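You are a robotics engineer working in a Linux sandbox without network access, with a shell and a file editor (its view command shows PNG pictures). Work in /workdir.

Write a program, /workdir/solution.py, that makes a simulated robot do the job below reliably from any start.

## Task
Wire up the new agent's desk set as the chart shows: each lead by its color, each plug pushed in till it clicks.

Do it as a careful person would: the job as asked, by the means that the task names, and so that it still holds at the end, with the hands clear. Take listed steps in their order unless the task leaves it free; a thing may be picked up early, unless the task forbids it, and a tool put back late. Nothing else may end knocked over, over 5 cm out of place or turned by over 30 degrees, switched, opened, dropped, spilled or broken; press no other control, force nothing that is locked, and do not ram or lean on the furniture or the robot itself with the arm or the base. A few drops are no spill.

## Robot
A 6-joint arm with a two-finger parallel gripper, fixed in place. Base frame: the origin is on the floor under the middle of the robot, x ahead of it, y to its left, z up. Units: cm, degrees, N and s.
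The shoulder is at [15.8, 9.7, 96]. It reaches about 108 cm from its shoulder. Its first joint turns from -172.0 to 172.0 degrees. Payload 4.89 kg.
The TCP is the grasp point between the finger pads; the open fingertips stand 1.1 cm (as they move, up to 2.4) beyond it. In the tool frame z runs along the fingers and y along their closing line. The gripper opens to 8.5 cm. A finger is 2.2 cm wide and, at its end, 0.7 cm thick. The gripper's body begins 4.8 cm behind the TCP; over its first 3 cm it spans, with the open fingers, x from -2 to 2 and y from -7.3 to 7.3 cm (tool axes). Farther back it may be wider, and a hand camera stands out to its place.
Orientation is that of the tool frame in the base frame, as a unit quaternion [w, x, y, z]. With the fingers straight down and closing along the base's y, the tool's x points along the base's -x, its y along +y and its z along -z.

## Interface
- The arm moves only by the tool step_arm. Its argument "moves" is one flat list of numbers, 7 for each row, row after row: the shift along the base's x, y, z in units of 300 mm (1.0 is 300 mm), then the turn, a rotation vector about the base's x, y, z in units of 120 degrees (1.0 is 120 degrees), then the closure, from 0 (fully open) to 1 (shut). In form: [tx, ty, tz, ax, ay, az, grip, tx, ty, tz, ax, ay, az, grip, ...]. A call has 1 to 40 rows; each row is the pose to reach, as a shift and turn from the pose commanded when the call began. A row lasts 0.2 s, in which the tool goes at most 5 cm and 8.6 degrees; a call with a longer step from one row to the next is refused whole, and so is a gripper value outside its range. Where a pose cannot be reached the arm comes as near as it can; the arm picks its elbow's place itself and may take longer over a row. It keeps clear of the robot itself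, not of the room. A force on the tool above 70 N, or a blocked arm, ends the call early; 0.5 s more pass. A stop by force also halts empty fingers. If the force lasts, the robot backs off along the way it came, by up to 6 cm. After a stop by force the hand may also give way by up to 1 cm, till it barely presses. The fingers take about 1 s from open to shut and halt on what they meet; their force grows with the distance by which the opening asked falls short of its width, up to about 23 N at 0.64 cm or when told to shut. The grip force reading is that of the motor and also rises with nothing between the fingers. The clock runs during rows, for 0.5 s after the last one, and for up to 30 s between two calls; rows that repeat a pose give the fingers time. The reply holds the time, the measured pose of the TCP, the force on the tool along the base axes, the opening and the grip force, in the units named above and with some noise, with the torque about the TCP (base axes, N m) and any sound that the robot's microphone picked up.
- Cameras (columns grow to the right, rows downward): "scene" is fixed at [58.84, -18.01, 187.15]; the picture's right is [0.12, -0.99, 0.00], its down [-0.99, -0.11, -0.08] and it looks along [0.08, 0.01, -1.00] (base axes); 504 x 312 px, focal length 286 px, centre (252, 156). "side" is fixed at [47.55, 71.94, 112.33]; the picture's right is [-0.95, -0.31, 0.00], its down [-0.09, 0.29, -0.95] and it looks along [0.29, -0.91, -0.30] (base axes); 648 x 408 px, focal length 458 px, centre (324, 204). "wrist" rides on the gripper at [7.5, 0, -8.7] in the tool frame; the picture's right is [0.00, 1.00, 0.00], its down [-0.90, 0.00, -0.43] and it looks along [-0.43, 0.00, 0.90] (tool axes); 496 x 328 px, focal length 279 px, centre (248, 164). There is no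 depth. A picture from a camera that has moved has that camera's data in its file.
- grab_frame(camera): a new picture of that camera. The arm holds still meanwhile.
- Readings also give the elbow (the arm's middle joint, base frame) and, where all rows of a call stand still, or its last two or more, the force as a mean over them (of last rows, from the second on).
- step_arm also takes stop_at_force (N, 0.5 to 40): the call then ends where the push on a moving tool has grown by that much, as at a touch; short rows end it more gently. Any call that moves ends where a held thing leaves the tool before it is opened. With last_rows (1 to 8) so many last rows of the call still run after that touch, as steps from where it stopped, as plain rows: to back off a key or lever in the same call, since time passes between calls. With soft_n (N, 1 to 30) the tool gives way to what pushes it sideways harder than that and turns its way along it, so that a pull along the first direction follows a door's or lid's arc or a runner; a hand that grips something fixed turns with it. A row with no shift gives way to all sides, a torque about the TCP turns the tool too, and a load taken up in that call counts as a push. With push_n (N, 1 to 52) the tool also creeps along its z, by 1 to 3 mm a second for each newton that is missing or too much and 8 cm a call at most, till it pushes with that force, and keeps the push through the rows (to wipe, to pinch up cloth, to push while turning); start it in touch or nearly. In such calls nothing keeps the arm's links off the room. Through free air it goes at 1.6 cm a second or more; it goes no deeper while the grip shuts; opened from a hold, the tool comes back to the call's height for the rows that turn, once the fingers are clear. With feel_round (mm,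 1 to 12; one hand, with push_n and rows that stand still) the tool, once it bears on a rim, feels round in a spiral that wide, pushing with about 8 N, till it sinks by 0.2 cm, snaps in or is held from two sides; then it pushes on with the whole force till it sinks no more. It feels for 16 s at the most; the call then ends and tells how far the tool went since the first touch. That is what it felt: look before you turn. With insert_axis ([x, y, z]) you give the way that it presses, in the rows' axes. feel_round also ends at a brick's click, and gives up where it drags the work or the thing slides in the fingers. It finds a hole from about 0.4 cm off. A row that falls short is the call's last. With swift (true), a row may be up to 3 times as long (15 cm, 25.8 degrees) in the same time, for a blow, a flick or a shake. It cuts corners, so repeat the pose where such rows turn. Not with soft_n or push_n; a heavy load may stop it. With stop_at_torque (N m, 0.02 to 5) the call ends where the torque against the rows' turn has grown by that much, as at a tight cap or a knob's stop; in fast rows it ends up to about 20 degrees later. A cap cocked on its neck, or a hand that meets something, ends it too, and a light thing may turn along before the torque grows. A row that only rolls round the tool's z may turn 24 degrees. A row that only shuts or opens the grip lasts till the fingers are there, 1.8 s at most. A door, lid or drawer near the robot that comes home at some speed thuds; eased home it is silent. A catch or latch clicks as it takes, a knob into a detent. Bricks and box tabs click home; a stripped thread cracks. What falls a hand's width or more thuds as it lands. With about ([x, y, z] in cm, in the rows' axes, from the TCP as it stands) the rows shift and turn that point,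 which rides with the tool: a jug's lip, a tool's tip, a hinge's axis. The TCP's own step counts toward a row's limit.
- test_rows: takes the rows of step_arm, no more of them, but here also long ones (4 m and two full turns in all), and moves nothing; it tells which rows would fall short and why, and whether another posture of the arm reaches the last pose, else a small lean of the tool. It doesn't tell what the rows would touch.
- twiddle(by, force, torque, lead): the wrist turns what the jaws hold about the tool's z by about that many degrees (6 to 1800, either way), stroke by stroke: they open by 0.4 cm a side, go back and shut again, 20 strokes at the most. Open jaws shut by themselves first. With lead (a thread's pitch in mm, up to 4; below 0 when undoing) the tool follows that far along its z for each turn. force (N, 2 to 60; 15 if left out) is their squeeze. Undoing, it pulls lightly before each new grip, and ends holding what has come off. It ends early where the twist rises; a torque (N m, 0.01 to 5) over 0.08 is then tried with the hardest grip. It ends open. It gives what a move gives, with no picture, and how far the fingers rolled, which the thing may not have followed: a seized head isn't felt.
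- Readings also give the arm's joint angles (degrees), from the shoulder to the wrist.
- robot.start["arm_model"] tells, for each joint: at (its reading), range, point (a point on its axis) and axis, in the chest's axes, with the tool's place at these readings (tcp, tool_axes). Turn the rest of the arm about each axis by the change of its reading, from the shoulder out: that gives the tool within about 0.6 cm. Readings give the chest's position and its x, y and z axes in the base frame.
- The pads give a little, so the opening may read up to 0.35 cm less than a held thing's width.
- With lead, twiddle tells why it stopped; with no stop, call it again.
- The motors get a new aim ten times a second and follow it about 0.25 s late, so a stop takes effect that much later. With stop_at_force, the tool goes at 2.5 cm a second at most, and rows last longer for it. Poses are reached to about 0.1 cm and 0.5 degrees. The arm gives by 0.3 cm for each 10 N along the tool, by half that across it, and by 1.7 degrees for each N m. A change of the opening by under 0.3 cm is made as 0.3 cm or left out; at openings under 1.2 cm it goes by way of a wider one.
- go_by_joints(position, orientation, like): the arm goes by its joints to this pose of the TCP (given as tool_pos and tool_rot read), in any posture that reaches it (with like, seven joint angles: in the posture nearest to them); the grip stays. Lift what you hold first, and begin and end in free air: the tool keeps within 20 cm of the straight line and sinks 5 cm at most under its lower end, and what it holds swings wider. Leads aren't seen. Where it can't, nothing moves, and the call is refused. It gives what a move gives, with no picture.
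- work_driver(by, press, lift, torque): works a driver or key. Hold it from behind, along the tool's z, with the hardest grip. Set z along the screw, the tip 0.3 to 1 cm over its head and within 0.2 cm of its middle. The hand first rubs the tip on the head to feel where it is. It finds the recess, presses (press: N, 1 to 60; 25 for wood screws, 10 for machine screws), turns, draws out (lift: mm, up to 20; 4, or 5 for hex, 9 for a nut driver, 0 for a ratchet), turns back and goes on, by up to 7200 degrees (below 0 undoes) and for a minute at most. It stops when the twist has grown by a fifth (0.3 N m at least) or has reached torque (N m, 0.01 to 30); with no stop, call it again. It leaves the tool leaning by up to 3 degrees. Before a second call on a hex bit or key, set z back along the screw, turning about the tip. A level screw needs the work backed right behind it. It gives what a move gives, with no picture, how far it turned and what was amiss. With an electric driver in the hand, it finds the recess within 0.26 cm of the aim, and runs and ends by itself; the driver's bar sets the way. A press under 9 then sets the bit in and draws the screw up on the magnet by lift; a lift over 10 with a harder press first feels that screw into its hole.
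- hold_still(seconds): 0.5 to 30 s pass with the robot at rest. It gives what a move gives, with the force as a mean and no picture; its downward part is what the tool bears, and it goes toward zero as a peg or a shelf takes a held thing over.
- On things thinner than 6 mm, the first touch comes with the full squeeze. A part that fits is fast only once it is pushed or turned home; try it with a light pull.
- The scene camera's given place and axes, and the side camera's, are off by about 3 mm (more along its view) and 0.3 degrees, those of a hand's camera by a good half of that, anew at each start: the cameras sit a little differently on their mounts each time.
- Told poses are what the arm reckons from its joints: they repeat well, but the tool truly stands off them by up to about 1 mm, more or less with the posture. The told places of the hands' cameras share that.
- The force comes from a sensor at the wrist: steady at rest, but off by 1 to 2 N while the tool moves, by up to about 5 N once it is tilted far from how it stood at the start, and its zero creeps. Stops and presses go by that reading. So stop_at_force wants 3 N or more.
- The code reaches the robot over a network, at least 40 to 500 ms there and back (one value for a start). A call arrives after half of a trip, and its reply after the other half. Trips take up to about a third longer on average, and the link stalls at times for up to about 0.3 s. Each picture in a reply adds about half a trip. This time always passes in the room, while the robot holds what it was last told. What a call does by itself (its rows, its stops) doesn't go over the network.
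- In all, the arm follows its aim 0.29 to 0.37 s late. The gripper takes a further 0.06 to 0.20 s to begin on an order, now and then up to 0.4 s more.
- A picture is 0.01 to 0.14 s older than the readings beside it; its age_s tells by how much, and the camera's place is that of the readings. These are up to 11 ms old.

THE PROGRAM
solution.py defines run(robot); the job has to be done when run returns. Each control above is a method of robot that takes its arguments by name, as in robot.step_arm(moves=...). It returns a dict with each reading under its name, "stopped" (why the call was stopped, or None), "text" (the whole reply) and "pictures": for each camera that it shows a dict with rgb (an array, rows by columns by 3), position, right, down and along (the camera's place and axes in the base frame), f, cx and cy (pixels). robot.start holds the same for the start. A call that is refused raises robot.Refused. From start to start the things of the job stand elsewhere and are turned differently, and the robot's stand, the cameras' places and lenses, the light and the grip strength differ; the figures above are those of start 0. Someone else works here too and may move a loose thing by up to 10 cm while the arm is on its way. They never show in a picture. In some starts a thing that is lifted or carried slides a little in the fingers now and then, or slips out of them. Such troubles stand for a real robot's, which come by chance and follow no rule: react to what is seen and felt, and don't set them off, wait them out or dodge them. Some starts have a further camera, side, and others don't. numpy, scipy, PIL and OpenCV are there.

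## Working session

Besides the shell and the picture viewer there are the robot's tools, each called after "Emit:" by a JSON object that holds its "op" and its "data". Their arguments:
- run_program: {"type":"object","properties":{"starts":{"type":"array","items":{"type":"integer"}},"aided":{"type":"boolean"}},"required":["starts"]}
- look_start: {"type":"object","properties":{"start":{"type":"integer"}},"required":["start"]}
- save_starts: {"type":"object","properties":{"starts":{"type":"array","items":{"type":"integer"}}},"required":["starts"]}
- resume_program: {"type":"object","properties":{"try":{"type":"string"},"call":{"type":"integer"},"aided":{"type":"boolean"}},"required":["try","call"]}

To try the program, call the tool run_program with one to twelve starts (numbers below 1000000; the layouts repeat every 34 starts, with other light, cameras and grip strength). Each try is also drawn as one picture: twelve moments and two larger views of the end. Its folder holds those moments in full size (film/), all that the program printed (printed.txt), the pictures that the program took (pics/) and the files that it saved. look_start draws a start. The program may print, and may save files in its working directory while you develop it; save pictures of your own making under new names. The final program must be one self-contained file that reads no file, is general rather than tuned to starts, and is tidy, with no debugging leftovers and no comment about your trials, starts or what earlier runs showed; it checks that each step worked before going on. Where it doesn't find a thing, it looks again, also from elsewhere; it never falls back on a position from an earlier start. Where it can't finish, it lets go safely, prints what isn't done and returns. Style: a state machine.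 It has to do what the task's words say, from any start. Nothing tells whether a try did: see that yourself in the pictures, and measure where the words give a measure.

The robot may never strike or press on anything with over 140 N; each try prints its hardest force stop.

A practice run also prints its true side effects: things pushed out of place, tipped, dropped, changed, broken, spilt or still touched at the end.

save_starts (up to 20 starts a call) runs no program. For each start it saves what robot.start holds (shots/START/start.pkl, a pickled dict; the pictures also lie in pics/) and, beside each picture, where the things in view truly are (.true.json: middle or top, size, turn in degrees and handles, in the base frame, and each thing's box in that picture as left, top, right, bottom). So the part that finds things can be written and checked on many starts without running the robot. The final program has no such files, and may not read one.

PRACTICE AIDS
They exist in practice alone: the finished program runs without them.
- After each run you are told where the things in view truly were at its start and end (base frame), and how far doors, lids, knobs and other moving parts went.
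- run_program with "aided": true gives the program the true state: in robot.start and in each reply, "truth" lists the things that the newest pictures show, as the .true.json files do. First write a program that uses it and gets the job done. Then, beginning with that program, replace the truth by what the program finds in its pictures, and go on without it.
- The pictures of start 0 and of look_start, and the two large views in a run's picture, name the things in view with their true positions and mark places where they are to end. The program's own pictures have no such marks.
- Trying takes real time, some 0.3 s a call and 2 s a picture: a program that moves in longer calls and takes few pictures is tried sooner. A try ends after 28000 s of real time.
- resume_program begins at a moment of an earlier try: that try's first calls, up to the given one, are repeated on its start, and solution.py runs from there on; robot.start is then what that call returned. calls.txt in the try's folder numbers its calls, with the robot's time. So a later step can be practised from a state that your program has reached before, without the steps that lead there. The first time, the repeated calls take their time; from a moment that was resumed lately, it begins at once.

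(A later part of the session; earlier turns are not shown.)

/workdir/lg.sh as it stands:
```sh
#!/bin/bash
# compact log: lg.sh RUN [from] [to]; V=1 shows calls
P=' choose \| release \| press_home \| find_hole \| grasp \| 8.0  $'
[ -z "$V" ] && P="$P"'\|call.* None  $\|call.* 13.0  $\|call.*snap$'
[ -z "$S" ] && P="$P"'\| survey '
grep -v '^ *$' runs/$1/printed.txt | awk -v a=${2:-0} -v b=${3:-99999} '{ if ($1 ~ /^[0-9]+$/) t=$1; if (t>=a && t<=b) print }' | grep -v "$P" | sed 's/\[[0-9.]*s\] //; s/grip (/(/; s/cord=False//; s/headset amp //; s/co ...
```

```bash
cd /workdir && cat src/b_see.py
```

```text
# ---------------------------------------------------------------- colours and the chart

FAINT = {"red": 0.30, "orange": 0.33, "yellow": 0.35, "green": 0.21, "blue": 0.24, "purple": 0.20}


def tints(rgb, white):
    """Each pixel's hue, strength of colour and channels, measured against the colour of a neutral ground."""
    level = cv2.GaussianBlur(rgb.astype(np.float32), (0, 0), 0.6)
    level *= 1.0 + 0.15 * np.clip((level - 244.0) / 10.0, 0.0, 1.0)  # allows for overexposure
    ratio = (level + 4.0) / (white + 4.0)
    red, green, blue = np.moveaxis(ratio / ratio.max(axis=2, keepdims=True), 2, 0)
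    a, b = red - (green + blue) / 2, 0.866 * (green - blue)
    return np.degrees(np.arctan2(b, a)), np.hypot(a, b), ratio


def exceeds(values, limit):
    """A soft test: 0 well below the limit, 1 well above it."""
    return np.clip(0.5 + 1.7 * (values / limit - 1.0), 0.0, 1.0).astype(np.float32)


def colour_shares(rgb, white):
    """For each lead colour, how surely each pixel has it (0 to 1)."""
    hue, strength, ratio = tints(rgb, white)
    gaps = {colour: abs(wrap(hue - centre)) for colour, centre in HUES.items()}
    nearest = np.minimum(np.min(list(gaps.values()), axis=0), 45.0)
    return {colour: exceeds(strength, FAINT[colour]) * (gap <= nearest) * (ratio.min(axis=2) < 0.95)
            * exceeds(ratio.max(axis=2), 0.5 if colour in ("orange", "yellow") else 0.1)
            for colour, gap in gaps.items()}


def shaded_share(rgb, white, colour):
    """How surely each pixel has a colour, in deep shade too; a like colour may be taken for it."""
    hue, strength, _ = tints(rgb, white)
    strongly, within = (1.4, 28.0) if HUES[colour] < 90.0 else (1.1, 42.0)
    return exceeds(strength, strongly * FAINT[colour]) * (abs(wrap(hue - HUES[colour])) < within)


def read_chart(view):
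    """The chart's colour for each port from left to right, or None if this view doesn't show all of it."""
    rgb = view.rgb[::-1, ::-1]
    on_set = view.project(upright_grid(np.array([46.0, -41.0]), np.array([DEVICE_TOP])))
    light = cv2.GaussianBlur(rgb[..., 2], (0, 0), 1.0)
    light[int(np.clip(len(rgb) - on_set[..., 1].max(), 0, len(rgb))):] = 0
    paper = (light > 0.6 * np.percentile(light, 97)).astype(np.uint8)
    count, parts, sizes, _ = cv2.connectedComponentsWithStats(cv2.morphologyEx(paper, cv2.MORPH_CLOSE, np.ones((5, 5))))
    if count < 2:
        return None
    sheet = parts == 1 + np.argmax(sizes[1:, cv2.CC_STAT_AREA])
    white = np.median(rgb[sheet & (paper > 0)], axis=0).astype(np.float32)
    sheet = cv2.erode(ndimage.binary_fill_holes(sheet).astype(np.uint8), np.ones((5, 5))) > 0
    ends = []
    for colour, share in colour_shares(rgb, white).items():
        inked = ((share > 0.5) & sheet).astype(np.uint8)
        count, parts, sizes, _ = cv2.connectedComponentsWithStats(cv2.morphologyEx(inked, cv2.MORPH_OPEN, np.ones((5, 3))))
        signs = []
        for part in 1 + np.argsort(-sizes[1:, cv2.CC_STAT_AREA])[:2]:
            rows, columns = np.nonzero(parts == part)
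            signs.append((columns[rows < rows.min() + 5].mean(), rows.min(), colour))
        if len(signs) < 2:
            return None
        ends += signs
    ends.sort()
    columns, rows, wiring = zip(*ends)
    in_a_row = np.ptp(rows - np.polyval(np.polyfit(columns, rows, 1), columns)) < 0.05 * np.ptp(columns)
    kinds_match = all(len({port.kind for port, own in zip(PORTS, wiring) if own == colour}) == 1 for colour in HUES)
    return list(wiring) if in_a_row and kinds_match else None


# ---------------------------------------------------------------- the hand's shape

def fingertip_reach(opening):
    """How far the fingertips stand beyond the TCP."""
    return np.sqrt(5.7 ** 2 - (opening / 2 - 0.4) ** 2) - 3.25


def fingertip_drop(pitch):
    """How far the nearly shut fingertips reach below the TCP."""
    return 2.42 * np.cos(np.radians(pitch)) + 1.1 * np.sin(np.radians(pitch))


def finger_slices(opening):
    """A finger with its links in the tool frame: for each z, the half depth in x and the inner and outer y."""
    half, tip = opening / 2, fingertip_reach(opening)
    return [(tip, 1.15, half, half + 0.75), (tip - 1.2, 1.15, half, half + 1.1), (tip - 3.0, 1.4, half, half + 2.1),
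            (tip - 4.5, 2.0, half, half + 3.0), (-5.5, 2.0, 0.5, 6.3 + 0.12 * opening), (-8.0, 2.0, 0.0, 7.0)]


def hand_points(opening):
    """Points on the outside of the gripper, the camera and the wrist, in the tool frame."""
    slices = np.array(finger_slices(opening))
    slices = np.concatenate([np.linspace(a, b, 4) for a, b in zip(slices, slices[1:])])
    points = [(sx * depth, sy * outer, z) for z, depth, _, outer in slices for sx in (-1, 1) for sy in (-1, 0, 1)]
    points += [(4.2 * np.cos(a), 4.2 * np.sin(a), z) for a in np.arange(12) * np.pi / 6 for z in (-8.0, -12.0, -17.0)]
    points += [(x, y, z) for x in (6.0, 10.0) for y in (-1.8, 1.8) for z in (-7.5, -12.0)]
    points += [(-5.0, y, z) for y in (-2.0, 2.0) for z in (-7.0, -11.0)]
    return np.array(points)


def hidden_by_fingers(view, opening):
    hidden = np.zeros(view.grey.shape, np.uint8)
    slices = finger_slices(opening)[:-1]
    for side in (-1.0, 1.0):
        for pair in zip(slices, slices[1:]):
            corners = [(x, side * y, z) for z, depth, *ys in pair for x in (-depth, depth) for y in ys]
            cv2.fillConvexPoly(hidden, cv2.convexHull(np.round(view.project_tool(corners)).astype(np.int32)), 1)
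    return cv2.dilate(hidden, np.ones((5, 5))) > 0


# ---------------------------------------------------------------- the leads on the table

class Plug(namedtuple("Plug", "colour kind x y yaw fit", defaults=[0.0])):
    """A plug lying on the table: its body's middle, the way its tip points and how well its outline fits."""

    @property
    def frame(self):
        return Frame((self.x, self.y, 0.0), self.yaw)

    @property
    def place(self):
        return np.array([self.x, self.y])

    def along(self, distance):
        return self.place + np.multiply.outer(distance, heading(self.yaw)[:2])

    def parts(self):
        return [self.frame.to_base(part + (0.0, 0.0, self.kind.height / 2)) for part in plug_parts(self.kind)]


def box_corners(back, front, width, height):
    return np.array([(x, y * width / 2, z * height / 2) for x in (back, front) for y in (-1, 1) for z in (-1, 1)])


def plug_parts(kind):
    """The corners of a plug's body, strain relief and tip about the body's middle, x toward the tip."""
    ring = np.array([(0.0, np.cos(a), np.sin(a)) for a in np.arange(8) * np.pi / 4])
    relief = np.concatenate([0.4 * ring - (BODY / 2, 0, 0), 0.27 * ring - (BODY / 2 + RELIEF, 0, 0)])
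    body = np.concatenate([box_corners(-BODY / 2, BODY / 2, kind.width - 0.16, kind.height - 0.16),
                           box_corners(0.08 - BODY / 2, BODY / 2 - 0.08, kind.width - 0.04, kind.height - 0.04)])
    return body, relief, box_corners(BODY / 2, BODY / 2 + kind.tip, *kind.hole)


def seated_middle(port):
    return np.array([-BODY / 2 - SEATED_GAP, port.y, PORT_HEIGHT])


class Patch:
    """A part of a picture in which outlines are drawn at three times its resolution."""
    ZOOM = 3

    def __init__(self, view, middle, radius):
        self.view, self.scale = view, view.focal / max((middle - view.position) @ view.axes[2], 5.0)
        self.corner = np.round(view.project(middle) - radius * self.scale)
        self.size = int(2 * radius * self.scale) * self.ZOOM

    def cut(self, image):
        steps = np.arange(self.size, dtype=np.float32) / self.ZOOM
        columns, rows = np.meshgrid(steps + np.float32(self.corner[0]), steps + np.float32(self.corner[1]))
        return cv2.remap(image.astype(np.float32), columns, rows, cv2.INTER_LINEAR)

    def fill(self, *solids):
        drawn = np.zeros((self.size, self.size), np.uint8)
        for corners in solids:
            pixels = np.round((self.view.project(corners) - self.corner) * self.ZOOM * 16).astype(np.int32)
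            cv2.fillConvexPoly(drawn, cv2.convexHull(pixels), 1, shift=4)
        return drawn


def mean_over(image, mask):
    return float((image * mask).sum() / max(mask.sum(), 1))


def climb(score, start, steps):
    """Maximise a score from a start, with first steps of the given sizes."""
    simplex = np.asarray(start, float) + np.vstack([np.zeros(len(steps)), np.diag(steps)])
    return optimize.minimize(lambda x: -score(x), start, method="Nelder-Mead",
                             options={"initial_simplex": simplex, "xatol": 0.01, "fatol": 1.0, "maxfev": 120}).x


def flat_grid(xs, ys, height):
    x, y = np.meshgrid(xs, ys, indexing="ij")
    return np.stack([x, y, np.full_like(x, height)], axis=-1)


CELL = 0.2
MAP_X, MAP_Y = np.arange(TABLE_FRONT - 2.0, 0.0, CELL), np.arange(TABLE_RIGHT, TABLE_LEFT, CELL)


class TableView:
    """The colours on the table in one view that is placed in the desk frame."""

    def __init__(self, view, opening, plugged):
        self.view = view
        rows, columns = np.indices(view.grey.shape)
        rays = view.rays(np.stack([columns, rows], axis=-1))
        distance = view.position[2] / np.maximum(-rays[..., 2], 0.05)
        x, y = (view.position[axis] + distance * rays[..., axis] for axis in (0, 1))
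        clear = ~hidden_by_fingers(view, opening) & (x > TABLE_FRONT) & (y > TABLE_RIGHT) & (y < TABLE_LEFT)
        table = clear & (x < -0.8)
        self.white = np.median(view.rgb[table | ~table.any()], axis=0).astype(np.float32)
        size = int(min(5.0 * view.focal / view.position[2], 121)) | 1
        ground = np.where(table[..., None], view.rgb, self.white).astype(np.uint8)
        ground = cv2.medianBlur(cv2.copyMakeBorder(ground, *[size] * 4, cv2.BORDER_REFLECT), size)
        shares = colour_shares(view.rgb, ground[size:-size, size:-size].astype(np.float32))
        self.shown = (clear & (x < 0.3)).astype(np.float32)
        self.loose = self.shown * self.outside(
            box_corners(-BODY / 2 - RELIEF, BODY / 2, port.kind.width + 0.3, port.kind.height + 0.3) + seated_middle(port)
            for port in plugged)
        coloured = exceeds(tints(view.rgb, self.white)[1], 0.2)
        self.shares = {colour: np.minimum(share, coloured) * self.loose for colour, share in shares.items()}
        self.anything = np.max(list(self.shares.values()), axis=0)

    def outside(self, solids):
        mask = np.ones(self.view.grey.shape, np.float32)
        for corners in solids:
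            cv2.fillConvexPoly(mask, cv2.convexHull(np.round(self.view.project(corners)).astype(np.int32)), 0.0)
        return mask

    def guesses(self, colour, kind, count):
        """Rough poses at which the colour has the shape of a plug with its cord."""
        share = self.view.sample(self.shares[colour], flat_grid(MAP_X, MAP_Y, 0.7 * kind.height))
        rows, columns = np.nonzero(cv2.blur(share, (5, 5)) > 0.5)
        if not len(rows):
            return []
        top, left = max(rows.min() - 25, 0), max(columns.min() - 25, 0)
        share = share[top:rows.max() + 25, left:columns.max() + 25]
        x, y = np.meshgrid(np.arange(-22, 23) * CELL, np.arange(-22, 23) * CELL, indexing="ij")
        yaws, scores = np.arange(-180.0, 180.0, 10.0), []
        for yaw in yaws:
            cos, sin, _ = heading(yaw)
            ahead, aside = x * cos + y * sin, abs(y * cos - x * sin)
            body = (abs(ahead) < BODY / 2) & (aside < kind.width / 2)
            cord = (ahead < -BODY / 2) & (ahead > -BODY / 2 - 2.6) & (aside < 0.25)
            margin = (ahead < BODY / 2 + 1.0) & (ahead > -BODY / 2 - 1.2) & (aside < kind.width / 2 + 0.8)
            margin &= np.where(ahead < -BODY / 2 - 0.3, aside > 0.5, aside > kind.width / 2 + 0.2)
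            beyond = (abs(ahead - BODY / 2 - kind.tip - 0.7) < 0.5) & (aside < 0.5)
            kernel = sum(weight * part / part.sum() for weight, part in
                         ((1.0, body), (0.3, cord), (-0.7, margin), (-0.3, beyond)))
            scores.append(cv2.filter2D(share, -1, kernel.astype(np.float32), borderType=cv2.BORDER_CONSTANT))
        best, best_yaw, found = np.max(scores, axis=0), np.argmax(scores, axis=0), []
        for _ in range(count):
            row, column = np.unravel_index(np.argmax(best), best.shape)
            if best[row, column] < 0.55:
                break
            found.append(Plug(colour, kind, MAP_X[top + row], MAP_Y[left + column], yaws[best_yaw[row, column]]))
            cv2.circle(best, (int(column), int(row)), int(1.2 / CELL), 0.0, -1)
        return found

    def fit(self, guess):
        """The pose near a guess at which the plug's outline best covers its colour."""
        patch = Patch(self.view, np.array([guess.x, guess.y, guess.kind.height / 2]), 4.0)
        own, shown = patch.cut(self.shares[guess.colour]), patch.cut(self.loose)
        other = patch.cut(self.anything) - own
        evidence = own - (shown - own - other)

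        def posed(pose):
            return guess._replace(x=pose[0], y=pose[1], yaw=wrap(20.0 * pose[2]))

        def score(pose):
            return float((evidence * patch.fill(*posed(pose).parts()[:2])).sum())

        pose = climb(score, (guess.x, guess.y, guess.yaw / 20.0), (0.3, 0.3, 0.3))
        plug = posed(climb(score, pose, (-0.1, -0.1, -0.15)))
        body, relief, tip = (patch.fill(part) for part in plug.parts())
        gap = cv2.distanceTransform(1 - (body | relief), cv2.DIST_L2, 3) / (patch.scale * Patch.ZOOM)
        covered = own + 0.5 * other
        fit = 0.75 * mean_over(covered, body) + 0.25 * mean_over(covered, relief > body)
        return plug._replace(fit=fit - mean_over(own, (gap > 0.15) & (gap < 0.6)) - 0.2 * mean_over(own, tip > body))

    def plugs(self, colour, kind):
        fitted = [self.fit(guess) for guess in self.guesses(colour, kind, 4)]
        fitted += [self.fit(plug._replace(yaw=plug.yaw + 180.0)) for plug in fitted if 0.3 < plug.fit < 0.75]
        return distinct(plug for plug in fitted if plug.fit > 0.4)

    def beside(self, plug):
        """The picture of all that is coloured, but for this plug."""
        return self.anything * cv2.erode(self.outside(plug.parts()), np.ones((3, 3)))

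    def share_within(self, image, frame, xs, ys, height):
        """The mean of an image over a level rectangle in a frame."""
        grid = flat_grid(np.linspace(*xs, 14), np.linspace(*ys, 10), height)
        return float(self.view.sample(image, frame.to_base(grid)).mean())

    def cord(self, plug, length):
        """Frames along a plug's cord, as far as it can be followed, each heading toward the plug."""
        place, yaw, frames, lost = np.append(plug.along(-BODY / 2 - RELIEF), CORD), plug.yaw, [], 0
        bends = np.arange(-30.0, 31.0, 5.0)
        while len(frames) * 0.5 < length and lost < 4:
            ways = np.array([heading(yaw + bend) for bend in bends])
            ahead = place - ways[:, None] * np.linspace(0.3, 1.6, 8)[:, None]
            across = np.cross(ways, (0.0, 0.0, 0.1))[:, None]
            scores = sum(self.view.sample(self.shares[plug.colour], ahead + side * across).mean(axis=1) / 3
                         for side in (-1, 0, 1)) - abs(bends) / 300.0
            lost = lost + 1 if scores.max() < 0.25 else 0
            yaw += bends[np.argmax(scores)]
            place = place - 0.5 * heading(yaw)
            frames.append(Frame((place[0], place[1], 0.0), wrap(yaw)))
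        return frames[:len(frames) - lost]


def distinct(plugs):
    """The best fitting of any plugs that would share a place."""
    kept = []
    for plug in sorted(plugs, key=lambda plug: -plug.fit):
        if all(overlap(plug, other) < 0.2 for other in kept):
            kept.append(plug)
    return kept


def overlap(plug, other):
    """The share of a plug's length that lies within another plug."""
    ahead, aside, _ = other.frame.from_base(plug.frame.to_base(np.outer(np.linspace(-2.3, 2.3, 12), (1, 0, 0)))).T
    return np.mean((abs(ahead) < BODY / 2 + 1.0) & (abs(aside) < 0.7 * other.kind.width))


def axial_offset(view, share, kind, middle, yaw=0.0):
    """How far a level plug's rear stands ahead of where it is expected, and how well it fits there."""
    frame = Frame(middle, yaw)
    patch = Patch(view, frame.origin, 3.5)
    window = patch.fill(frame.to_base(box_corners(-BODY / 2 - RELIEF, -0.6, kind.width + 0.3, kind.height)))
    own, (body, relief, _) = patch.cut(share), plug_parts(kind)
    cord = box_corners(-5.0, 0.0, CORD, 0.0)
    offsets, errors = np.arange(-1.2, 1.21, 0.05), []
    for offset in offsets:
        drawn = patch.fill(*(frame.to_base(part + (offset, 0.0, 0.0)) for part in (body, relief, cord)))
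        errors.append(mean_over(abs(own - drawn), window))
    return float(offsets[np.argmin(errors)]), 1.0 - min(errors)
```

```bash
cd /workdir && cat src/c_plan.py src/d_arm.py
```

```text
# ---------------------------------------------------------------- planning

PITCHES = (18.0, 25.0, 32.0)
LOW_GRIP, HIGH_GRIP, CARRYING = 0.12, 0.5, 5.0  # heights of the fingertips over the table

Grip = namedtuple("Grip", "pose opening on_cord cost")


def hand_over(frame, height, pitch, ahead=0.0):
    """The pose whose nearly shut fingertips stand at a height over a frame's origin."""
    back = 2.42 * np.sin(np.radians(pitch)) + 0.1
    return Pose(*frame.to_base((ahead - back, 0.0, height + fingertip_drop(pitch))), frame.yaw, pitch)


def carried_along(pose, old, new):
    """Where a hand's pose goes when the plug that it holds goes from an old frame to a new one."""
    position = new.to_base(old.from_base(pose.position))
    return Pose(*position, wrap(pose.yaw + new.yaw - old.yaw), pose.pitch, pose.roll)


def seating_pose(grip_pose, plug, port):
    """The hand's pose at which a plug, taken from the table at grip_pose, sits home in its port."""
    return carried_along(grip_pose, plug.frame, Frame(seated_middle(port) + (0.0, 0.0, 0.05 - plug.kind.height / 2)))


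def hand_is_clear(pose, opening, plugged):
    """Whether the hand keeps off the devices, their plate, the chart and the plugs that are in."""
    x, y, z = (pose.position + hand_points(opening) @ pose.axes.T).T
    limit = np.select([z < DEVICE_FOOT, z < DEVICE_TOP + 0.5, z < 19.0], [-1.1, -0.25, 0.5], 7.0)
    struck = (x > limit) & (y > PORTS[-1].y - 7.0) & (y < PORTS[0].y + 7.0)
    for port in plugged:
        struck |= (x > -BODY - RELIEF - 0.5) & (abs(y - port.y) < port.kind.width / 2 + 0.3) & (z < PORT_HEIGHT + 1.0)
    return not struck.any()


def way_down_is_clear(pose, opening, plugged):
    return all(hand_is_clear(pose.moved(up=up), opening, plugged) for up in (0.0, 2.5, 5.0))


def under_fingers(table, image, frame, ahead, inner, outer):
    """How much of the ground that each finger sweeps is taken up."""
    return [table.share_within(image, frame, (ahead - 1.25, ahead + 1.2), (side * inner, side * outer), 0.3)
            for side in (-1.0, 1.0)]


def plugs_in_the_way(plugs, frame, ahead, outer):
    """Whether any of the plugs lies where the fingers come down."""
    for plug in plugs:
        line = plug.along(np.linspace(-BODY / 2 - 0.5, BODY / 2 + plug.kind.tip - 0.3, 9))
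        x, y, _ = frame.from_base(np.column_stack([line, np.zeros(len(line))])).T
        if np.any((abs(x - ahead) < 1.1 + plug.kind.width / 2) & (abs(y) < outer + plug.kind.width / 2)):
            return True
    return False


def body_grips(plug, table, others, plugged):
    """The ways to take a plug by its body, the best first."""
    beside, half, grips = table.beside(plug), plug.kind.width / 2, []
    foreign = table.anything - table.shares[plug.colour]
    for ahead in (0.0, -0.35, -0.7, 0.2):
        on_top = table.share_within(foreign, plug.frame, (max(ahead - 1.2, -1.1), min(ahead + 1.2, 1.1)),
                                    (0.2 - half, half - 0.2), plug.kind.height + 0.1)
        for gap in (0.6, 0.35):
            outer = half + gap + 0.85
            if plugs_in_the_way(others, plug.frame, ahead, outer):
                continue
            taken = max(under_fingers(table, beside, plug.frame, ahead, half + 0.1, outer))
            crowded = taken > 0.03
            cost = 0.6 * abs(ahead) + (0.6 - gap) + crowded * (1.5 + 3.0 * taken) + 6.0 * (on_top > 0.1)
            for pitch in PITCHES:
                pose = hand_over(plug.frame, HIGH_GRIP if crowded else LOW_GRIP, pitch, ahead)
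                if way_down_is_clear(pose, 2 * (half + gap), plugged):
                    grips.append(Grip(pose, 2 * (half + gap), False, cost + (pitch - PITCHES[0]) / 20.0))
    return sorted(grips, key=lambda grip: grip.cost)


def cord_grips(plug, table, others, plugged):
    """The ways to take a plug by its cord, the best first."""
    grips = []
    for number, frame in list(enumerate(table.cord(plug, 12.0)))[2:]:
        if frame.origin[0] < TABLE_FRONT + 2.0 or plugs_in_the_way(others, frame, 0.0, 1.5):
            continue
        taken = max(under_fingers(table, table.anything, frame, 0.0, 0.45, 1.5))
        taken += table.share_within(table.anything - table.shares[plug.colour], frame, (-1.2, 1.2), (-0.3, 0.3), 0.3)
        for pitch in (6.0, PITCHES[0], PITCHES[-1]):
            pose = hand_over(frame, 0.08, pitch)
            if way_down_is_clear(pose, 1.6, plugged):
                grips.append(Grip(pose, 1.6, True, 4.0 + 0.1 * number + 20.0 * taken + pitch / 30.0))
    return sorted(grips, key=lambda grip: grip.cost)


def expected_cord(first, second):
    """Points along a cord that joins two plugs."""
    ends = [plug.along(-BODY / 2 - RELIEF) for plug in (first, second)]
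    t = np.linspace(0.0, 1.0, 40)[:, None]
    for pull in np.arange(2.0, 26.0):
        near, far = (plug.along(-BODY / 2 - RELIEF - pull) for plug in (first, second))
        curve = (1 - t) ** 3 * ends[0] + 3 * t * (1 - t) ** 2 * near + 3 * t ** 2 * (1 - t) * far + t ** 3 * ends[1]
        if np.linalg.norm(np.diff(curve, axis=0), axis=1).sum() > CORD_LENGTH - 2 * RELIEF:
            break
    return curve


def plug_in(port, colour):
    return Plug(colour, port.kind, *seated_middle(port)[:2], 0.0)


def trouble_of_move(plug, port, other_end, loose):
    """How much plugging this plug into this port would hamper the plugs that still lie on the table."""
    seated, trouble = plug_in(port, plug.colour), 0.0
    cord = expected_cord(seated, other_end or plug)
    for other in loose:
        if other is plug:
            continue
        if other.x > -8.0 and abs(other.y - port.y) < 4.0:
            trouble += 5.0
        path = cord[:24] if other is other_end else cord
        trouble += 2.0 * np.clip(2.0 - np.linalg.norm(path - other.place, axis=1).min() / 2.0, 0.0, 1.0)
    if other_end in loose:
        trouble += 0.2 * max(np.linalg.norm(seated.place - other_end.place) - 16.0, 0.0)
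    return trouble


def crossing(plug, other_end, port, port_is_left):
    """The cost of taking a lead's first plug across its other end, which would twist the cord."""
    way = heading(plug.yaw) + heading(other_end.yaw)
    is_left = way[0] * (plug.y - other_end.y) > way[1] * (plug.x - other_end.x)
    lead = (port.y - other_end.y) * (1.0 if is_left else -1.0)
    return 7.0 * (is_left != port_is_left) + float(np.clip(1.5 * (4.0 - lead), 0.0, 9.0))


def clear_spot(near, colour, table, port, others, plugged):
    """A frame on the table where a plug can be laid down and taken again by its body."""
    taken = table.anything - table.shares[colour]
    spots = []
    for x in np.arange(-6.0, -24.0, -1.0):
        for y in np.arange(-14.0, 14.1, 1.0) + near.y:
            spot = Frame((x, y, 0.0))
            pose = hand_over(spot, LOW_GRIP, PITCHES[0])
            if plugs_in_the_way(others, spot, 0.0, 3.0) or not way_down_is_clear(pose, 3.0, plugged):
                continue
            unseen = 1.0 - table.share_within(table.shown, spot, (-3.0, 3.0), (-2.6, 2.6), 0.3)
            cost = 60.0 * table.share_within(taken, spot, (-3.0, 3.0), (-2.6, 2.6), 0.3) + 5.0 * unseen
            spots.append((cost + 0.08 * np.hypot(x - near.x, y - near.y) + 0.04 * np.hypot(x + 7.0, y - port.y), x, y))
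    return Frame((*min(spots)[1:], 0.0)) if spots else Frame((-12.0, near.y, 0.0))


# ---------------------------------------------------------------- the arm

class Arm:
    """The robot's arm and wrist camera, worked in a given frame."""

    def __init__(self, robot):
        self.robot, self.frame, self.reading = robot, Frame(), robot.start
        self.mount, self.opening, self.sounds = np.zeros(3), FULL_OPENING, []

    @property
    def pose(self):
        w, x, y, z = self.reading["tool_rot"]
        axes = self.frame.axes.T @ Rotation.from_quat([x, y, z, w]).as_matrix()
        return Pose.of(self.frame.from_base(self.reading["tool_pos"]), axes)

    @property
    def width(self):
        return float(self.reading["grip_width"])

    @property
    def force(self):
        return np.array(self.reading.get("mean force", self.reading["force"]), float) @ self.frame.axes

    def rows(self, start, poses):
        rows = []
        for pose in poses:
            shift = self.frame.axes @ (pose.position - start.position)
            twist = self.frame.axes @ Rotation.from_matrix(pose.axes @ start.axes.T).as_rotvec(degrees=True)
            rows += [*(shift / 30.0), *(twist / 120.0), 1.0 - self.opening / FULL_OPENING]
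        return [float(value) for value in rows]

    def call(self, rows, **options):
        """One call of step_arm; tells whether it ran to its end."""
        self.reading = self.robot.step_arm(moves=rows, **options)
        if self.reading.get("heard"):
            self.sounds.append(str(self.reading["heard"]))
        return not self.reading["stopped"]

    def move(self, *path, step=4.0, hold=1, opening=None, **options):
        """Go through the poses in rows of at most the given step; tells whether the last was reached."""
        self.opening = self.opening if opening is None else opening
        poses, last = [], self.pose
        for goal in path:
            change = np.subtract(goal, last)
            count = int(max(np.linalg.norm(change[:3]) / step, np.linalg.norm(change[3:]) / 7.0)) + 1
            poses += [Pose(*(np.add(last, change * k / count))) for k in range(1, count + 1)]
            last = goal
        while poses:
            part, poses = poses[:22], poses[22:]
            if not self.call(self.rows(self.pose, part + part[-1:] * (0 if poses else hold)), **options):
                return False
        return True

    def set_opening(self, opening):
        self.opening, pose = opening, self.pose
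        self.call(self.rows(pose, [pose] * 4))

    def reaches(self, pose):
        return "would fall short" not in self.robot.test_rows(moves=self.rows(self.pose, [pose]))

    def picture(self):
        return self.robot.grab_frame(camera="wrist")["pictures"]["wrist"]

    def view(self):
        return View(self.picture(), self.mount, self.frame)
```

```bash
cd /workdir && cat src/e_job.py
```

```text
# ---------------------------------------------------------------- the job

Sighting = namedtuple("Sighting", "plug table")

FIRST_LOOKS = [Pose(44.0, -20.0, 110.0, 0.0, 28.0), Pose(36.0, -28.0, 114.0, -8.0, 28.0),
               Pose(44.0, -5.0, 114.0, -10.0, 25.0), Pose(44.0, -35.0, 114.0, 10.0, 25.0),
               Pose(44.0, 10.0, 114.0, 15.0, 25.0)]
CHART_LOOKS = [Pose(-22.0, 0.0, 32.0, 0.0, 52.0), Pose(-16.0, -5.0, 30.0, 0.0, 52.0),
               Pose(-20.0, 12.0, 32.0, -10.0, 50.0), Pose(-20.0, -15.0, 32.0, 10.0, 50.0),
               Pose(-28.0, 0.0, 36.0, 0.0, 48.0)]
PORT_LOOKS = [Pose(-10.0, y, 11.0, 0.0, 27.0) for y in (37.0, 22.0, 4.0, -14.0, -30.0)]
TABLE_LOOKS = [Pose(-19.0, y, 24.0) for y in (30.0, 2.0, -26.0)]
FURTHER_LOOKS = [Pose(-14.0, y, 16.0, yaw, 12.0) for y, yaw in ((42.0, -25.0), (16.0, 25.0), (-12.0, -25.0), (-34.0, -15.0))]
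PARKED = Pose(-24.0, 0.0, 30.0)
PORT_OFFSETS = [(0.0, 0.0), (0.0, -0.35), (0.0, 0.35), (0.33, 0.0), (-0.33, 0.0), (0.0, -0.7)]
LOOK_OPENING, ARM_STIFFNESS, MOST_TRIES = 4.0, 38.0, 8


def best_sightings(sightings, wanted):
    """The best sighting of each plug, and no more of a colour than are wanted."""
    rated = {plug._replace(fit=plug.fit - 0.004 * abs(plug.y - table.view.position[1])): table
             for plug, table in sightings}
    plugs = distinct(rated)
    return [Sighting(plug, rated[plug]) for colour, count in wanted.items()
            for plug in [plug for plug in plugs if plug.colour == colour][:count]]


class Wiring:
    """The job as a state machine: each state is a method that returns the next one, or None at the end."""

    def __init__(self, robot):
        self.arm = Arm(robot)
        self.colours = {}  # the chart's colour for each port
        self.plugged = set()
        self.tries = dict.fromkeys(HUES, 0)
        self.loose, self.failed_grips = [], []
        self.plug = self.port = self.table = self.grip = self.seat = None
        self.offsets, self.slide, self.free_force = [], 0.0, 0.0
        self.empty_surveys, self.checks = 0, 0

    def run(self):
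        state = self.locate_set
        while state:
            state = state()

    # ------------------------------------------------------------ helpers

    def open_ports(self, colour):
        return [port for port in PORTS if self.colours[port] == colour and port not in self.plugged]

    def others(self, plug):
        return [other for other, _ in self.loose
                if other.colour != plug.colour or np.linalg.norm(other.place - plug.place) > 2.0]

    def grips(self, plug, table):
        """The ways to take a plug, the best first; those like one that has failed come later."""
        def cost(grip):
            alike = [old for old in self.failed_grips if old.on_cord == grip.on_cord
                     and np.linalg.norm(old.pose.position - grip.pose.position) < 1.5]
            return grip.cost + 4.0 * len(alike)

        grips = [grip._replace(cost=cost(grip)) for ways in (body_grips, cord_grips)
                 for grip in ways(plug, table, self.others(plug), self.plugged)]
        return sorted(grips, key=lambda grip: grip.cost)

    def near_look(self, plug):
        """A pose from which the camera sees a plug and its cord from near, from behind if there is room."""
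        for share in (1.0, 0.5, 0.0):
            for pitch in PITCHES:
                pose = hand_over(Frame(plug.frame.origin, share * plug.yaw), CARRYING + 0.5, pitch, 0.5)
                if hand_is_clear(pose, LOOK_OPENING, self.plugged) and self.arm.reaches(pose):
                    return pose
        return self.within_reach(pose._replace(x=min(pose.x, -6.0)))

    def travel(self, goal, opening):
        """Go to a pose with the empty hand, by way of a height that clears the leads."""
        here = self.arm.pose
        path = [here._replace(x=min(here.x, -8.0), z=max(here.z, 10.0))] if here.z < 9.9 or here.x > -7.9 else []
        if abs(goal.yaw) > 30.0 or goal.z < 9.9:
            path.append(goal._replace(x=min(goal.x, -8.0), z=max(goal.z, 10.0)))
        return self.arm.move(*path, goal, opening=opening)

    def within_reach(self, pose):
        """A pose for looking, drawn back from the devices till the arm reaches it."""
        for back in (0.0, 3.0, 6.0, 10.0):
            nearer = pose._replace(x=pose.x - back, y=pose.y - back * np.sign(pose.y), pitch=pose.pitch + back)
            if self.arm.reaches(nearer):
                break
        return nearer

    def lower(self, pose):
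        """Bring the fingers down to a pose, the last part slowly and ready to stop at a touch."""
        if self.arm.move(pose.moved(up=1.3), hold=0, stop_at_force=5.0):
            self.arm.move(pose, step=0.2, stop_at_force=4.0)

    def holding(self):
        if self.grip.on_cord:
            return 0.12 < self.arm.width < CORD + 0.1
        return -0.16 < self.arm.width - self.plug.kind.width < 0.08

    def let_go(self):
        self.arm.set_opening(max(self.grip.opening, self.arm.width + 0.8))
        self.arm.move(self.arm.pose.moved(up=CARRYING), hold=0)

    def carry_to(self, goal):
        """Lift what is held and take it to a pose at carrying height, turning it well away from the devices."""
        here = self.arm.pose
        height = self.grip.pose.z + CARRYING
        back = -7.0 - 4.0 * min(abs(here.yaw) / 60.0, 1.0)
        path = [here._replace(x=min(here.x, max(here.x - 1.0, back)), z=max(here.z, height - 2.0)),
                here._replace(x=min(here.x, back), z=height), goal._replace(x=min(goal.x, -7.0), z=height)]
        return self.arm.move(*path, goal, stop_at_force=7.0) and self.holding()

    # ------------------------------------------------------------ states: finding the way about

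    def locate_set(self):
        pictures = [self.arm.robot.start["pictures"]["wrist"]]
        for pose in FIRST_LOOKS:
            self.arm.move(pose, opening=FULL_OPENING)
            pictures.append(self.arm.picture())
            self.arm.mount = measure_mount([View(picture) for picture in pictures])
            score, desk = find_desk_set(View(pictures[-1], self.arm.mount))
            if score > 0.5:
                self.arm.frame = desk
                return self.read_chart
        print("The desk set was not found; nothing is wired.")
        return None

    def read_chart(self):
        for pose in CHART_LOOKS:
            self.arm.move(pose)
            wiring = read_chart(self.arm.view())
            if wiring:
                self.colours = dict(zip(PORTS, wiring))
                return self.sight_ports
        print("The chart could not be read; nothing is wired.")
        return self.park

    def sight_ports(self):
        pictures = []
        for back in (0.0, 4.0):
            for pose in PORT_LOOKS:
                self.arm.move(self.within_reach(pose.moved(ahead=-back, up=back / 2)))
                pictures.append(self.arm.picture())
            desk, ports, error = refine_desk_set(pictures, self.arm.mount, self.arm.frame)
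            if len(ports) >= 9 and error < 1.0:
                self.arm.frame = desk
                return self.survey
        print("The ports could not be made out; nothing is wired.")
        return self.park

    def survey(self):
        wanted = {colour: len(self.open_ports(colour)) for colour in HUES}
        if not any(wanted.values()):
            return self.check_ports
        likely = {min(TABLE_LOOKS, key=lambda pose: abs(pose.y - plug.y)) for plug, _ in self.loose} or TABLE_LOOKS
        looks = sorted(TABLE_LOOKS, key=lambda pose: (pose not in likely, abs(pose.y - self.arm.pose.y)))
        sightings = []
        for number, pose in enumerate(looks + FURTHER_LOOKS, 1):
            self.travel(self.within_reach(pose), FULL_OPENING)
            table = TableView(self.arm.view(), self.arm.width, self.plugged)
            sightings += [Sighting(plug, table) for colour in HUES for port in self.open_ports(colour)[:1]
                          for plug in table.plugs(colour, port.kind)]
            self.loose = best_sightings(sightings, wanted)
            if number >= len(likely) and sum(plug.fit > 0.55 for plug, _ in self.loose) == sum(wanted.values()):
                break
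        return self.choose

    def choose(self):
        """Pick the plug and port that are the easiest and leave the rest the least covered."""
        loose, options = [plug for plug, _ in self.loose], []
        for plug, table in self.loose:
            grips = self.grips(plug, table) if self.tries[plug.colour] < MOST_TRIES else []
            ports = self.open_ports(plug.colour) if grips else []
            ends = [other for other in loose if other.colour == plug.colour and other is not plug]
            ends += [plug_in(port, plug.colour) for port in self.plugged if self.colours[port] == plug.colour]
            for port in ports:
                cost = grips[0].cost + trouble_of_move(plug, port, ends[0] if ends else None, loose)
                cost += 0.3 * self.tries[plug.colour] - 0.03 * plug.x + 0.02 * abs(plug.y - self.arm.pose.y)
                if len(ports) == 2 and ends:
                    cost += crossing(plug, ends[0], port, port is ports[0])
                else:
                    cost -= 1.0
                options.append((cost, plug, port, grips[0]))
        if not options:
            self.empty_surveys += 1
            return self.survey if self.empty_surveys < 3 else self.check_ports
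        _, self.plug, self.port, self.grip = min(options, key=lambda option: option[0])
        return self.inspect

    # ------------------------------------------------------------ states: one plug

    def inspect(self):
        """Look at the chosen plug from near, and settle how to take it."""
        self.tries[self.plug.colour] += 1
        for _ in range(3):
            expected = self.plug
            self.travel(self.near_look(expected), LOOK_OPENING)
            self.table = TableView(self.arm.view(), self.arm.width, self.plugged)
            found = self.table.plugs(expected.colour, expected.kind)
            near = [plug for plug in found if np.linalg.norm(plug.place - expected.place) < 3.0]
            if not near:
                return self.survey
            self.plug = max(near, key=lambda plug: plug.fit - 0.1 * np.linalg.norm(plug.place - expected.place))
            if np.linalg.norm(self.plug.place - expected.place) < 1.2 and abs(wrap(self.plug.yaw - expected.yaw)) < 25.0:
                break
        for grip in self.grips(self.plug, self.table)[:12]:
            seat = seating_pose(grip.pose, self.plug, self.port)
            if self.arm.reaches(grip.pose) and (grip.on_cord or self.arm.reaches(seat.moved(ahead=1.0))):
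                self.grip = grip
                return self.grasp
        return self.survey

    def grasp(self):
        grip, arm = self.grip, self.arm
        arm.move(grip.pose.moved(up=4.0), opening=grip.opening)
        self.lower(grip.pose)
        highest = 0.25 if grip.on_cord else HIGH_GRIP + 0.15
        if arm.pose.z - fingertip_drop(grip.pose.pitch) < highest:
            arm.set_opening(0.0)
            if self.holding():
                self.grip = grip._replace(pose=arm.pose)
                if grip.on_cord:
                    return self.draw_out
                x, y, _ = arm.pose.moved(ahead=(self.plug.place - arm.pose[:2]) @ heading(arm.pose.yaw)[:2]).position
                self.plug = self.plug._replace(x=x, y=y, yaw=arm.pose.yaw)
                return self.carry
        self.failed_grips.append(grip)
        self.let_go()
        return self.survey

    def draw_out(self):
        """Draw a plug back by its cord, from under or beside whatever is in the way."""
        here = self.arm.pose
        room = (here.x - TABLE_FRONT - 3.0) if abs(here.yaw) < 90.0 else -here.x - 10.0
        self.arm.move(here.moved(ahead=-np.clip(room, 0.0, 5.0), up=0.8), stop_at_force=6.0)
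        return self.lay_down if self.holding() else self.recover

    def carry(self):
        """Take the plug before its port and see that it still sits in the fingers as it was taken."""
        self.seat = seating_pose(self.grip.pose, self.plug, self.port)
        front = self.seat.moved(ahead=-self.plug.kind.tip - 0.8)
        arrived = self.carry_to(front)
        if not self.holding():
            return self.recover
        view, here = self.arm.view(), self.arm.pose
        self.table = TableView(view, self.arm.width, self.plugged)
        middle = here.position + here.axes @ self.seat.axes.T @ (seated_middle(self.port) - self.seat.position)
        share = shaded_share(view.rgb, self.table.white, self.plug.colour)
        self.slide, self.sure = axial_offset(view, share, self.plug.kind, middle, here.yaw)
        if not arrived or abs(self.slide) > 0.7:
            return self.lay_down
        self.offsets = list(PORT_OFFSETS)
        return self.find_hole

    def find_hole(self):
        """Enter the port gently; where the tip meets the rim, draw back and try a little aside."""
        arm = self.arm
        touch = self.seat.moved(ahead=SEATED_GAP - self.plug.kind.tip)
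        while self.offsets:
            start = touch.moved(-0.5 - max(self.slide, 0.0), *self.offsets.pop(0))
            for _ in range(2):
                if np.abs(arm.pose.position - start.position).max() > 0.09:
                    arm.move(start, stop_at_force=8.0)
            self.free_force = arm.force[0]
            arm.sounds.clear()
            went_in = arm.move(arm.pose._replace(x=touch.x + 0.7), step=0.13, hold=2, stop_at_force=13.0)
            if not self.holding():
                return self.recover
            if went_in or arm.sounds or arm.pose.x - touch.x > 0.2:
                return self.press_home
            arm.move(arm.pose._replace(x=start.x), hold=0)
        return self.lay_down

    def press_home(self):
        """Push harder by steps till the plug clicks; without a click, draw it out again."""
        arm = self.arm
        for force in (17.0, 22.0, 27.0, 32.0):
            if arm.sounds or force > 17.0 and arm.pose.x < self.seat.x - 0.6:
                break
            more = max(force - (self.free_force - arm.force[0]), 3.0)
            way = max(self.seat.x - arm.pose.x, 0.0) + more / ARM_STIFFNESS
            arm.move(arm.pose.moved(ahead=way), step=0.13, hold=2, stop_at_force=more + 2.0)
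        clicked = any("snap" in sound or "click" in sound for sound in arm.sounds)
        arm.move(arm.pose.moved(ahead=min(arm.force[0] - self.free_force, 0.0) / ARM_STIFFNESS), hold=0)
        if clicked:
            return self.release
        out = arm.pose._replace(x=self.seat.x - self.plug.kind.tip - 0.5)
        drawn_out = arm.move(out, step=0.15, stop_at_force=16.0)
        if not self.holding():
            return self.recover
        return self.find_hole if drawn_out else self.release

    def release(self):
        self.arm.set_opening(self.plug.kind.width + 1.1)
        self.arm.move(self.arm.pose.moved(ahead=-0.4, up=2.0), self.arm.pose.moved(ahead=-3.0, up=5.0), hold=0)
        self.plugged.add(self.port)
        self.loose = [seen for seen in self.loose if seen.plug in self.others(self.plug)]
        self.tries[self.plug.colour] = 0
        return self.survey

    def lay_down(self):
        """Lay the held plug on a clear spot, pointing at the devices, to take it anew."""
        spot = clear_spot(self.arm.pose, self.plug.colour, self.table, self.port, self.others(self.plug), self.plugged)
        pose = carried_along(self.grip.pose, self.plug.frame, spot)
        if self.carry_to(pose.moved(up=3.0)):
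            self.lower(pose.moved(up=0.05))
        elif self.holding():
            self.lower(self.arm.pose._replace(z=pose.z + 0.05))
        self.let_go()
        self.loose = [seen for seen in self.loose if seen.plug in self.others(self.plug)]
        self.plug = self.plug._replace(x=spot.origin[0], y=spot.origin[1], yaw=spot.yaw)
        self.loose.append(Sighting(self.plug, self.table))
        return self.inspect if self.tries[self.plug.colour] < MOST_TRIES else self.survey

    def recover(self):
        """The plug has left the fingers: open them and look for it."""
        self.let_go()
        return self.survey

    # ------------------------------------------------------------ states: the end

    def check_ports(self):
        """Look at every port that has clicked, and go on with any lead whose plug isn't there."""
        self.checks += 1
        seen = set()
        for pose in sorted(PORT_LOOKS, key=lambda pose: pose.y * -np.sign(self.arm.pose.y)):
            self.travel(self.within_reach(pose), FULL_OPENING)
            view = self.arm.view()
            white = TableView(view, self.arm.width, self.plugged).white
            for port in self.plugged:
                if abs(port.y - pose.y) < 12.0:
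                    offset, fit = axial_offset(view, shaded_share(view.rgb, white, self.colours[port]), port.kind, seated_middle(port))
                    if abs(offset) < 0.5 and fit > 0.7:
                        seen.add(port)
        lost = self.plugged - seen
        self.unseen = lost
        return self.park

    def park(self):
        self.travel(PARKED, FULL_OPENING)
        for port, colour in self.colours.items():
            if port not in self.plugged:
                print(f"Not done: the {colour} lead is not in the {port.name} port.")
        if len(self.plugged) == len(PORTS):
            print("All twelve plugs have clicked home.")
        return None


def run(robot):
    Wiring(robot).run()
```

View /workdir/start0/pics/000_scene.png

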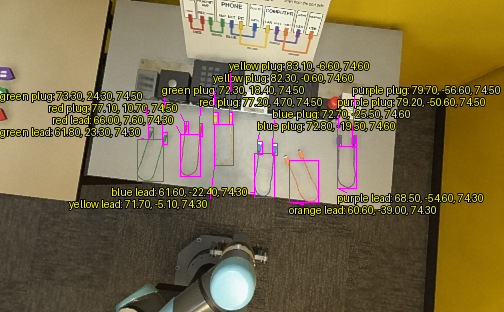

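```bash
cd /workdir && ls runs runs/008_start0 runs/008_start0/film; cat pv.py ov.py pp.py; ./lg.sh 008_start0
```

```text
runs:
003_start0
004_start0
005_start0
006_start1
006_start15
006_start20
006_start24
006_start31
006_start8
007_start0
008_start0
008_start1
008_start8

runs/008_start0:
calls.txt
film
film.png
log.pkl
pics
printed.txt
solution.py

runs/008_start0/film:
00_0s.png
01_24s.png
02_49s.png
03_86s.png
04_115s.png
05_145s.png
06_191s.png
07_247s.png
08_307s.png
09_416s.png
10_520s.png
11_615s.png
import sys,pickle,cv2,numpy as np
from mont import mont
L=pickle.load(open(f'runs/{sys.argv[1]}/log.pkl','rb')); ims=[]
for k in map(int,sys.argv[2:]):
    l=L[k-1]; im=l['pic']['rgb'][::-1,::-1,::-1].copy(); im=(255*(im/255)**.8).astype(np.uint8)
    cv2.putText(im,'#%d %s t%.0f'%(k,l['tag'],l['t']),(3,320),0,.5,(255,255,255),1); ims.append(im)
cv2.imwrite('v/a.png',mont(ims,3 if len(ims)>4 else 2))
import sys,pickle
from sol import *
from geo import mont,COL
from t3 import overlay,KIND
def getview(l): return View(l['pic'],l['mount'],Frame(*l['frame']))
def table(l): return TableView(getview(l),l['width'],[p for p in PORTS if p.name in l['plugged']])
if __name__=='__main__':
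  L=pickle.load(open(f'runs/{sys.argv[1]}/log.pkl','rb')); ims=[]
  for k in map(int,sys.argv[2:]):
    l=L[k-1]; t=table(l); P=distinct(sum([t.plugs(c,KIND[c]) for c in HUES],[]))
    print(k,' '.join('%s(%.1f %.1f %.0f f%.2f)'%(p.colour[:3],p.x,p.y,p.yaw,p.fit) for p in P))
    o=overlay(t,P,1.3)
    for p in P:
        for f in t.cord(p,12):
            u=(t.view.project(f.origin+(0,0,CORD))+.5)*1.3; cv2.circle(o[1],(int(o[1].shape[1]-u[0]),int(o[1].shape[0]-u[1])),1,(0,0,0),-1)
    ims+=o
  cv2.imwrite('v/a.png',mont(ims,2))
import sys,pickle
from sol import *
from geo import mont
from ov import getview
L=pickle.load(open(f'runs/{sys.argv[1]}/log.pkl','rb')); ims=[]
for y in map(float,sys.argv[2:]):
  port=[p for p in PORTS if p.y==y][0]; row=[]
  for k,l in enumerate(L):
    if port.name not in l['plugged']: continue
    v=getview(l); c=seated_middle(port); d=(c-v.position)@v.axes[2]; u=v.project(c)
    if d<5 or not(20<u[0]<476 and 15<u[1]<313) or hidden_by_fingers(v,l['width'])[int(u[1]),int(u[0])]: continue
    z=20/(v.focal/d); M=np.array([[1/z,0,u[0]-70/z],[0,1/z,u[1]-80/z]])
    im=cv2.warpAffine(v.rgb[...,::-1].copy(),M,(140,140),flags=cv2.WARP_INVERSE_MAP|2); im=(255*(im/255)**.7).astype(np.uint8)
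    px=(v.project(plug_parts(port.kind)[0]+c)-M[:,2])*z
    cv2.polylines(im,[cv2.convexHull(np.round(px*16).astype(np.int32))],True,(255,255,255),1,cv2.LINE_AA,4)
    im=im[::-1,::-1].copy(); cv2.putText(im,'%d %s'%(k+1,l['tag'][:4]),(2,12),0,.45,(0,255,255)); row.append(im)
  if len(row)>20: row=[row[int(i)] for i in np.linspace(0,len(row)-1,20)]
  ims+=row+[row[0]*0]*(-len(row)%10)
cv2.imwrite('v/a.png',mont(ims,10))
2 #1 locate_set 
8 #2 read_chart 
24 #7 sight_ports (86.59 -15.50 74.06) -0.04 mount (0.07 0.04 -0.07)
39 #11 inspect yel(-3.6 9.0 8 f0.93) -> LAN (-4.39 8.84 2.76 8.11 18.00)  open 2.7 cost 0.0
fingers 0.0 at z 0.06 -> z 0.08 w 1.52
axial y=-8.5 0.00 fit 0.95
61 #12 carry  w 1.52
91 #16 inspect yel(-4.6 13.8 48 f0.91) -> phone PC (-5.15 13.22 2.76 47.82 18.00)  open 2.7 cost 0.0
fingers 0.0 at z 0.12 -> z 0.13 w 1.52
axial y=9.1 -0.05 fit 0.94
108 #17 carry  w 1.52
138 #21 inspect pur(-7.3 -35.0 5 f0.93) -> USB 1 (-8.17 -35.10 2.76 5.48 18.00)  open 2.9 cost 0.0
fingers 0.0 at z 0.12 -> z 0.11 w 1.72
axial y=-14.5 0.10 fit 0.97
160 #22 carry  w 1.72
191 #26 inspect pur(-7.0 -39.3 -58 f0.93) -> light USB (-7.47 -38.54 2.76 -57.88 18.00)  open 2.9 cost 0.0
fingers 0.0 at z 0.04 -> z 0.06 w 1.72
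axial y=-28.2 -0.05 fit 0.97
210 #27 carry  w 1.67
238 #31 inspect ora(-14.9 -20.7 29 f0.90) -> reader USB (-15.63 -21.13 2.76 29.33 18.00)  open 2.9 cost 0.0
fingers 0.0 at z 0.09 -> z 0.10 w 1.67
axial y=-36.7 0.10 fit 0.94
259 #32 carry  w 1.67
288 #36 inspect ora(-17.3 -15.6 72 f0.92) -> USB 2 (-17.58 -16.41 3.14 71.83 18.00)  open 2.9 cost 1.6
fingers 0.0 at z 0.50 -> z 0.51 w 1.72
axial y=-20.5 -0.05 fit 0.95
307 #37 carry  w 1.67
330 #40 inspect gre(-14.5 33.9 -10 f0.92) -> phone AMP (-15.31 34.09 2.76 -9.67 18.00)  open 2.3 cost 0.0
fingers 0.0 at z 0.04 -> z 0.07 w 1.12
axial y=21.0 0.00 fit 0.93
350 #41 carry  w 1.12
374 #44 inspect gre(-12.7 39.4 58 f0.93) -> PHONE (-13.13 38.69 3.14 57.81 18.00)  open 2.3 cost 1.7
fingers 0.0 at z 0.52 -> z 0.52 w 1.08
axial y=28.8 0.10 fit 0.92
392 #45 carry  w 1.12
416 #48 inspect red(-9.6 26.2 1 f0.92) -> recorder AUDIO (-10.45 26.20 2.76 0.54 18.00)  open 2.3 cost 0.0
fingers 0.0 at z 0.08 -> z 0.07 w 1.12
axial y=41.9 0.05 fit 0.96
436 #49 carry  w 1.08
461 #52 inspect red(-8.2 19.7 -45 f0.91) -> REC (-8.83 20.31 2.76 -45.13 18.00)  open 2.3 cost 0.0
fingers 0.0 at z 0.15 -> z 0.16 w 1.12
axial y=34.2 0.05 fit 0.95
480 #53 carry  w 1.08
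500 #55 inspect blu(-14.0 -4.0 -0 f0.74) -> phone NET (-14.80 -3.95 3.14 -0.43 18.00)  open 2.7 cost 1.9
fingers 0.0 at z 0.53 -> z 0.92 w 1.47
call (-9.35 9.44 8.18) F (-1.00 0.70 -0.70) w 0.0 7.0 stop row 7 
520 #55 carry  w 0.00
523 #55 recover 
529 #57 inspect blu(-13.5 -9.6 -42 f0.92) -> outlet DATA (-14.16 -9.07 2.76 -41.79 18.00)  open 2.7 cost 0.0
fingers 0.0 at z 0.15 -> z 0.14 w 1.47
axial y=-0.0 0.00 fit 0.93
548 #58 carry  w 1.47
568 #60 inspect blu(-6.9 11.0 18 f0.93) -> phone NET (-7.68 10.71 3.14 18.02 18.00)  open 2.7 cost 2.6
fingers 0.0 at z 0.51 -> z 0.53 w 1.47
axial y=15.1 -0.05 fit 0.96
583 #61 carry  w 1.47
axial y=34.2 -0.05 fit 0.91
axial y=28.8 -0.10 fit 0.93
axial y=42.0 0.15 fit 0.93
axial y=28.8 -0.20 fit 0.93
axial y=15.0 -0.10 fit 0.92
axial y=21.0 -0.15 fit 0.88
axial y=15.0 0.00 fit 0.95
axial y=0.0 0.05 fit 0.91
axial y=9.0 -0.20 fit 0.91
axial y=-14.5 0.05 fit 0.68
axial y=-20.5 -0.20 fit 0.90
axial y=-8.5 -0.25 fit 0.70
axial y=-36.7 0.20 fit 0.92
axial y=-20.5 0.00 fit 0.94
axial y=-28.3 -0.05 fit 0.92
611 #66 check_ports 
All twelve plugs have clicked home.
615 #66 park 
SUMMARY t=615 plugged 12 {'inspect': 13, 'grasp': 13, 'draw_out': 0, 'carry': 13, 'find_hole': 12, 'press_home': 12, 'lay_down': 0
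```

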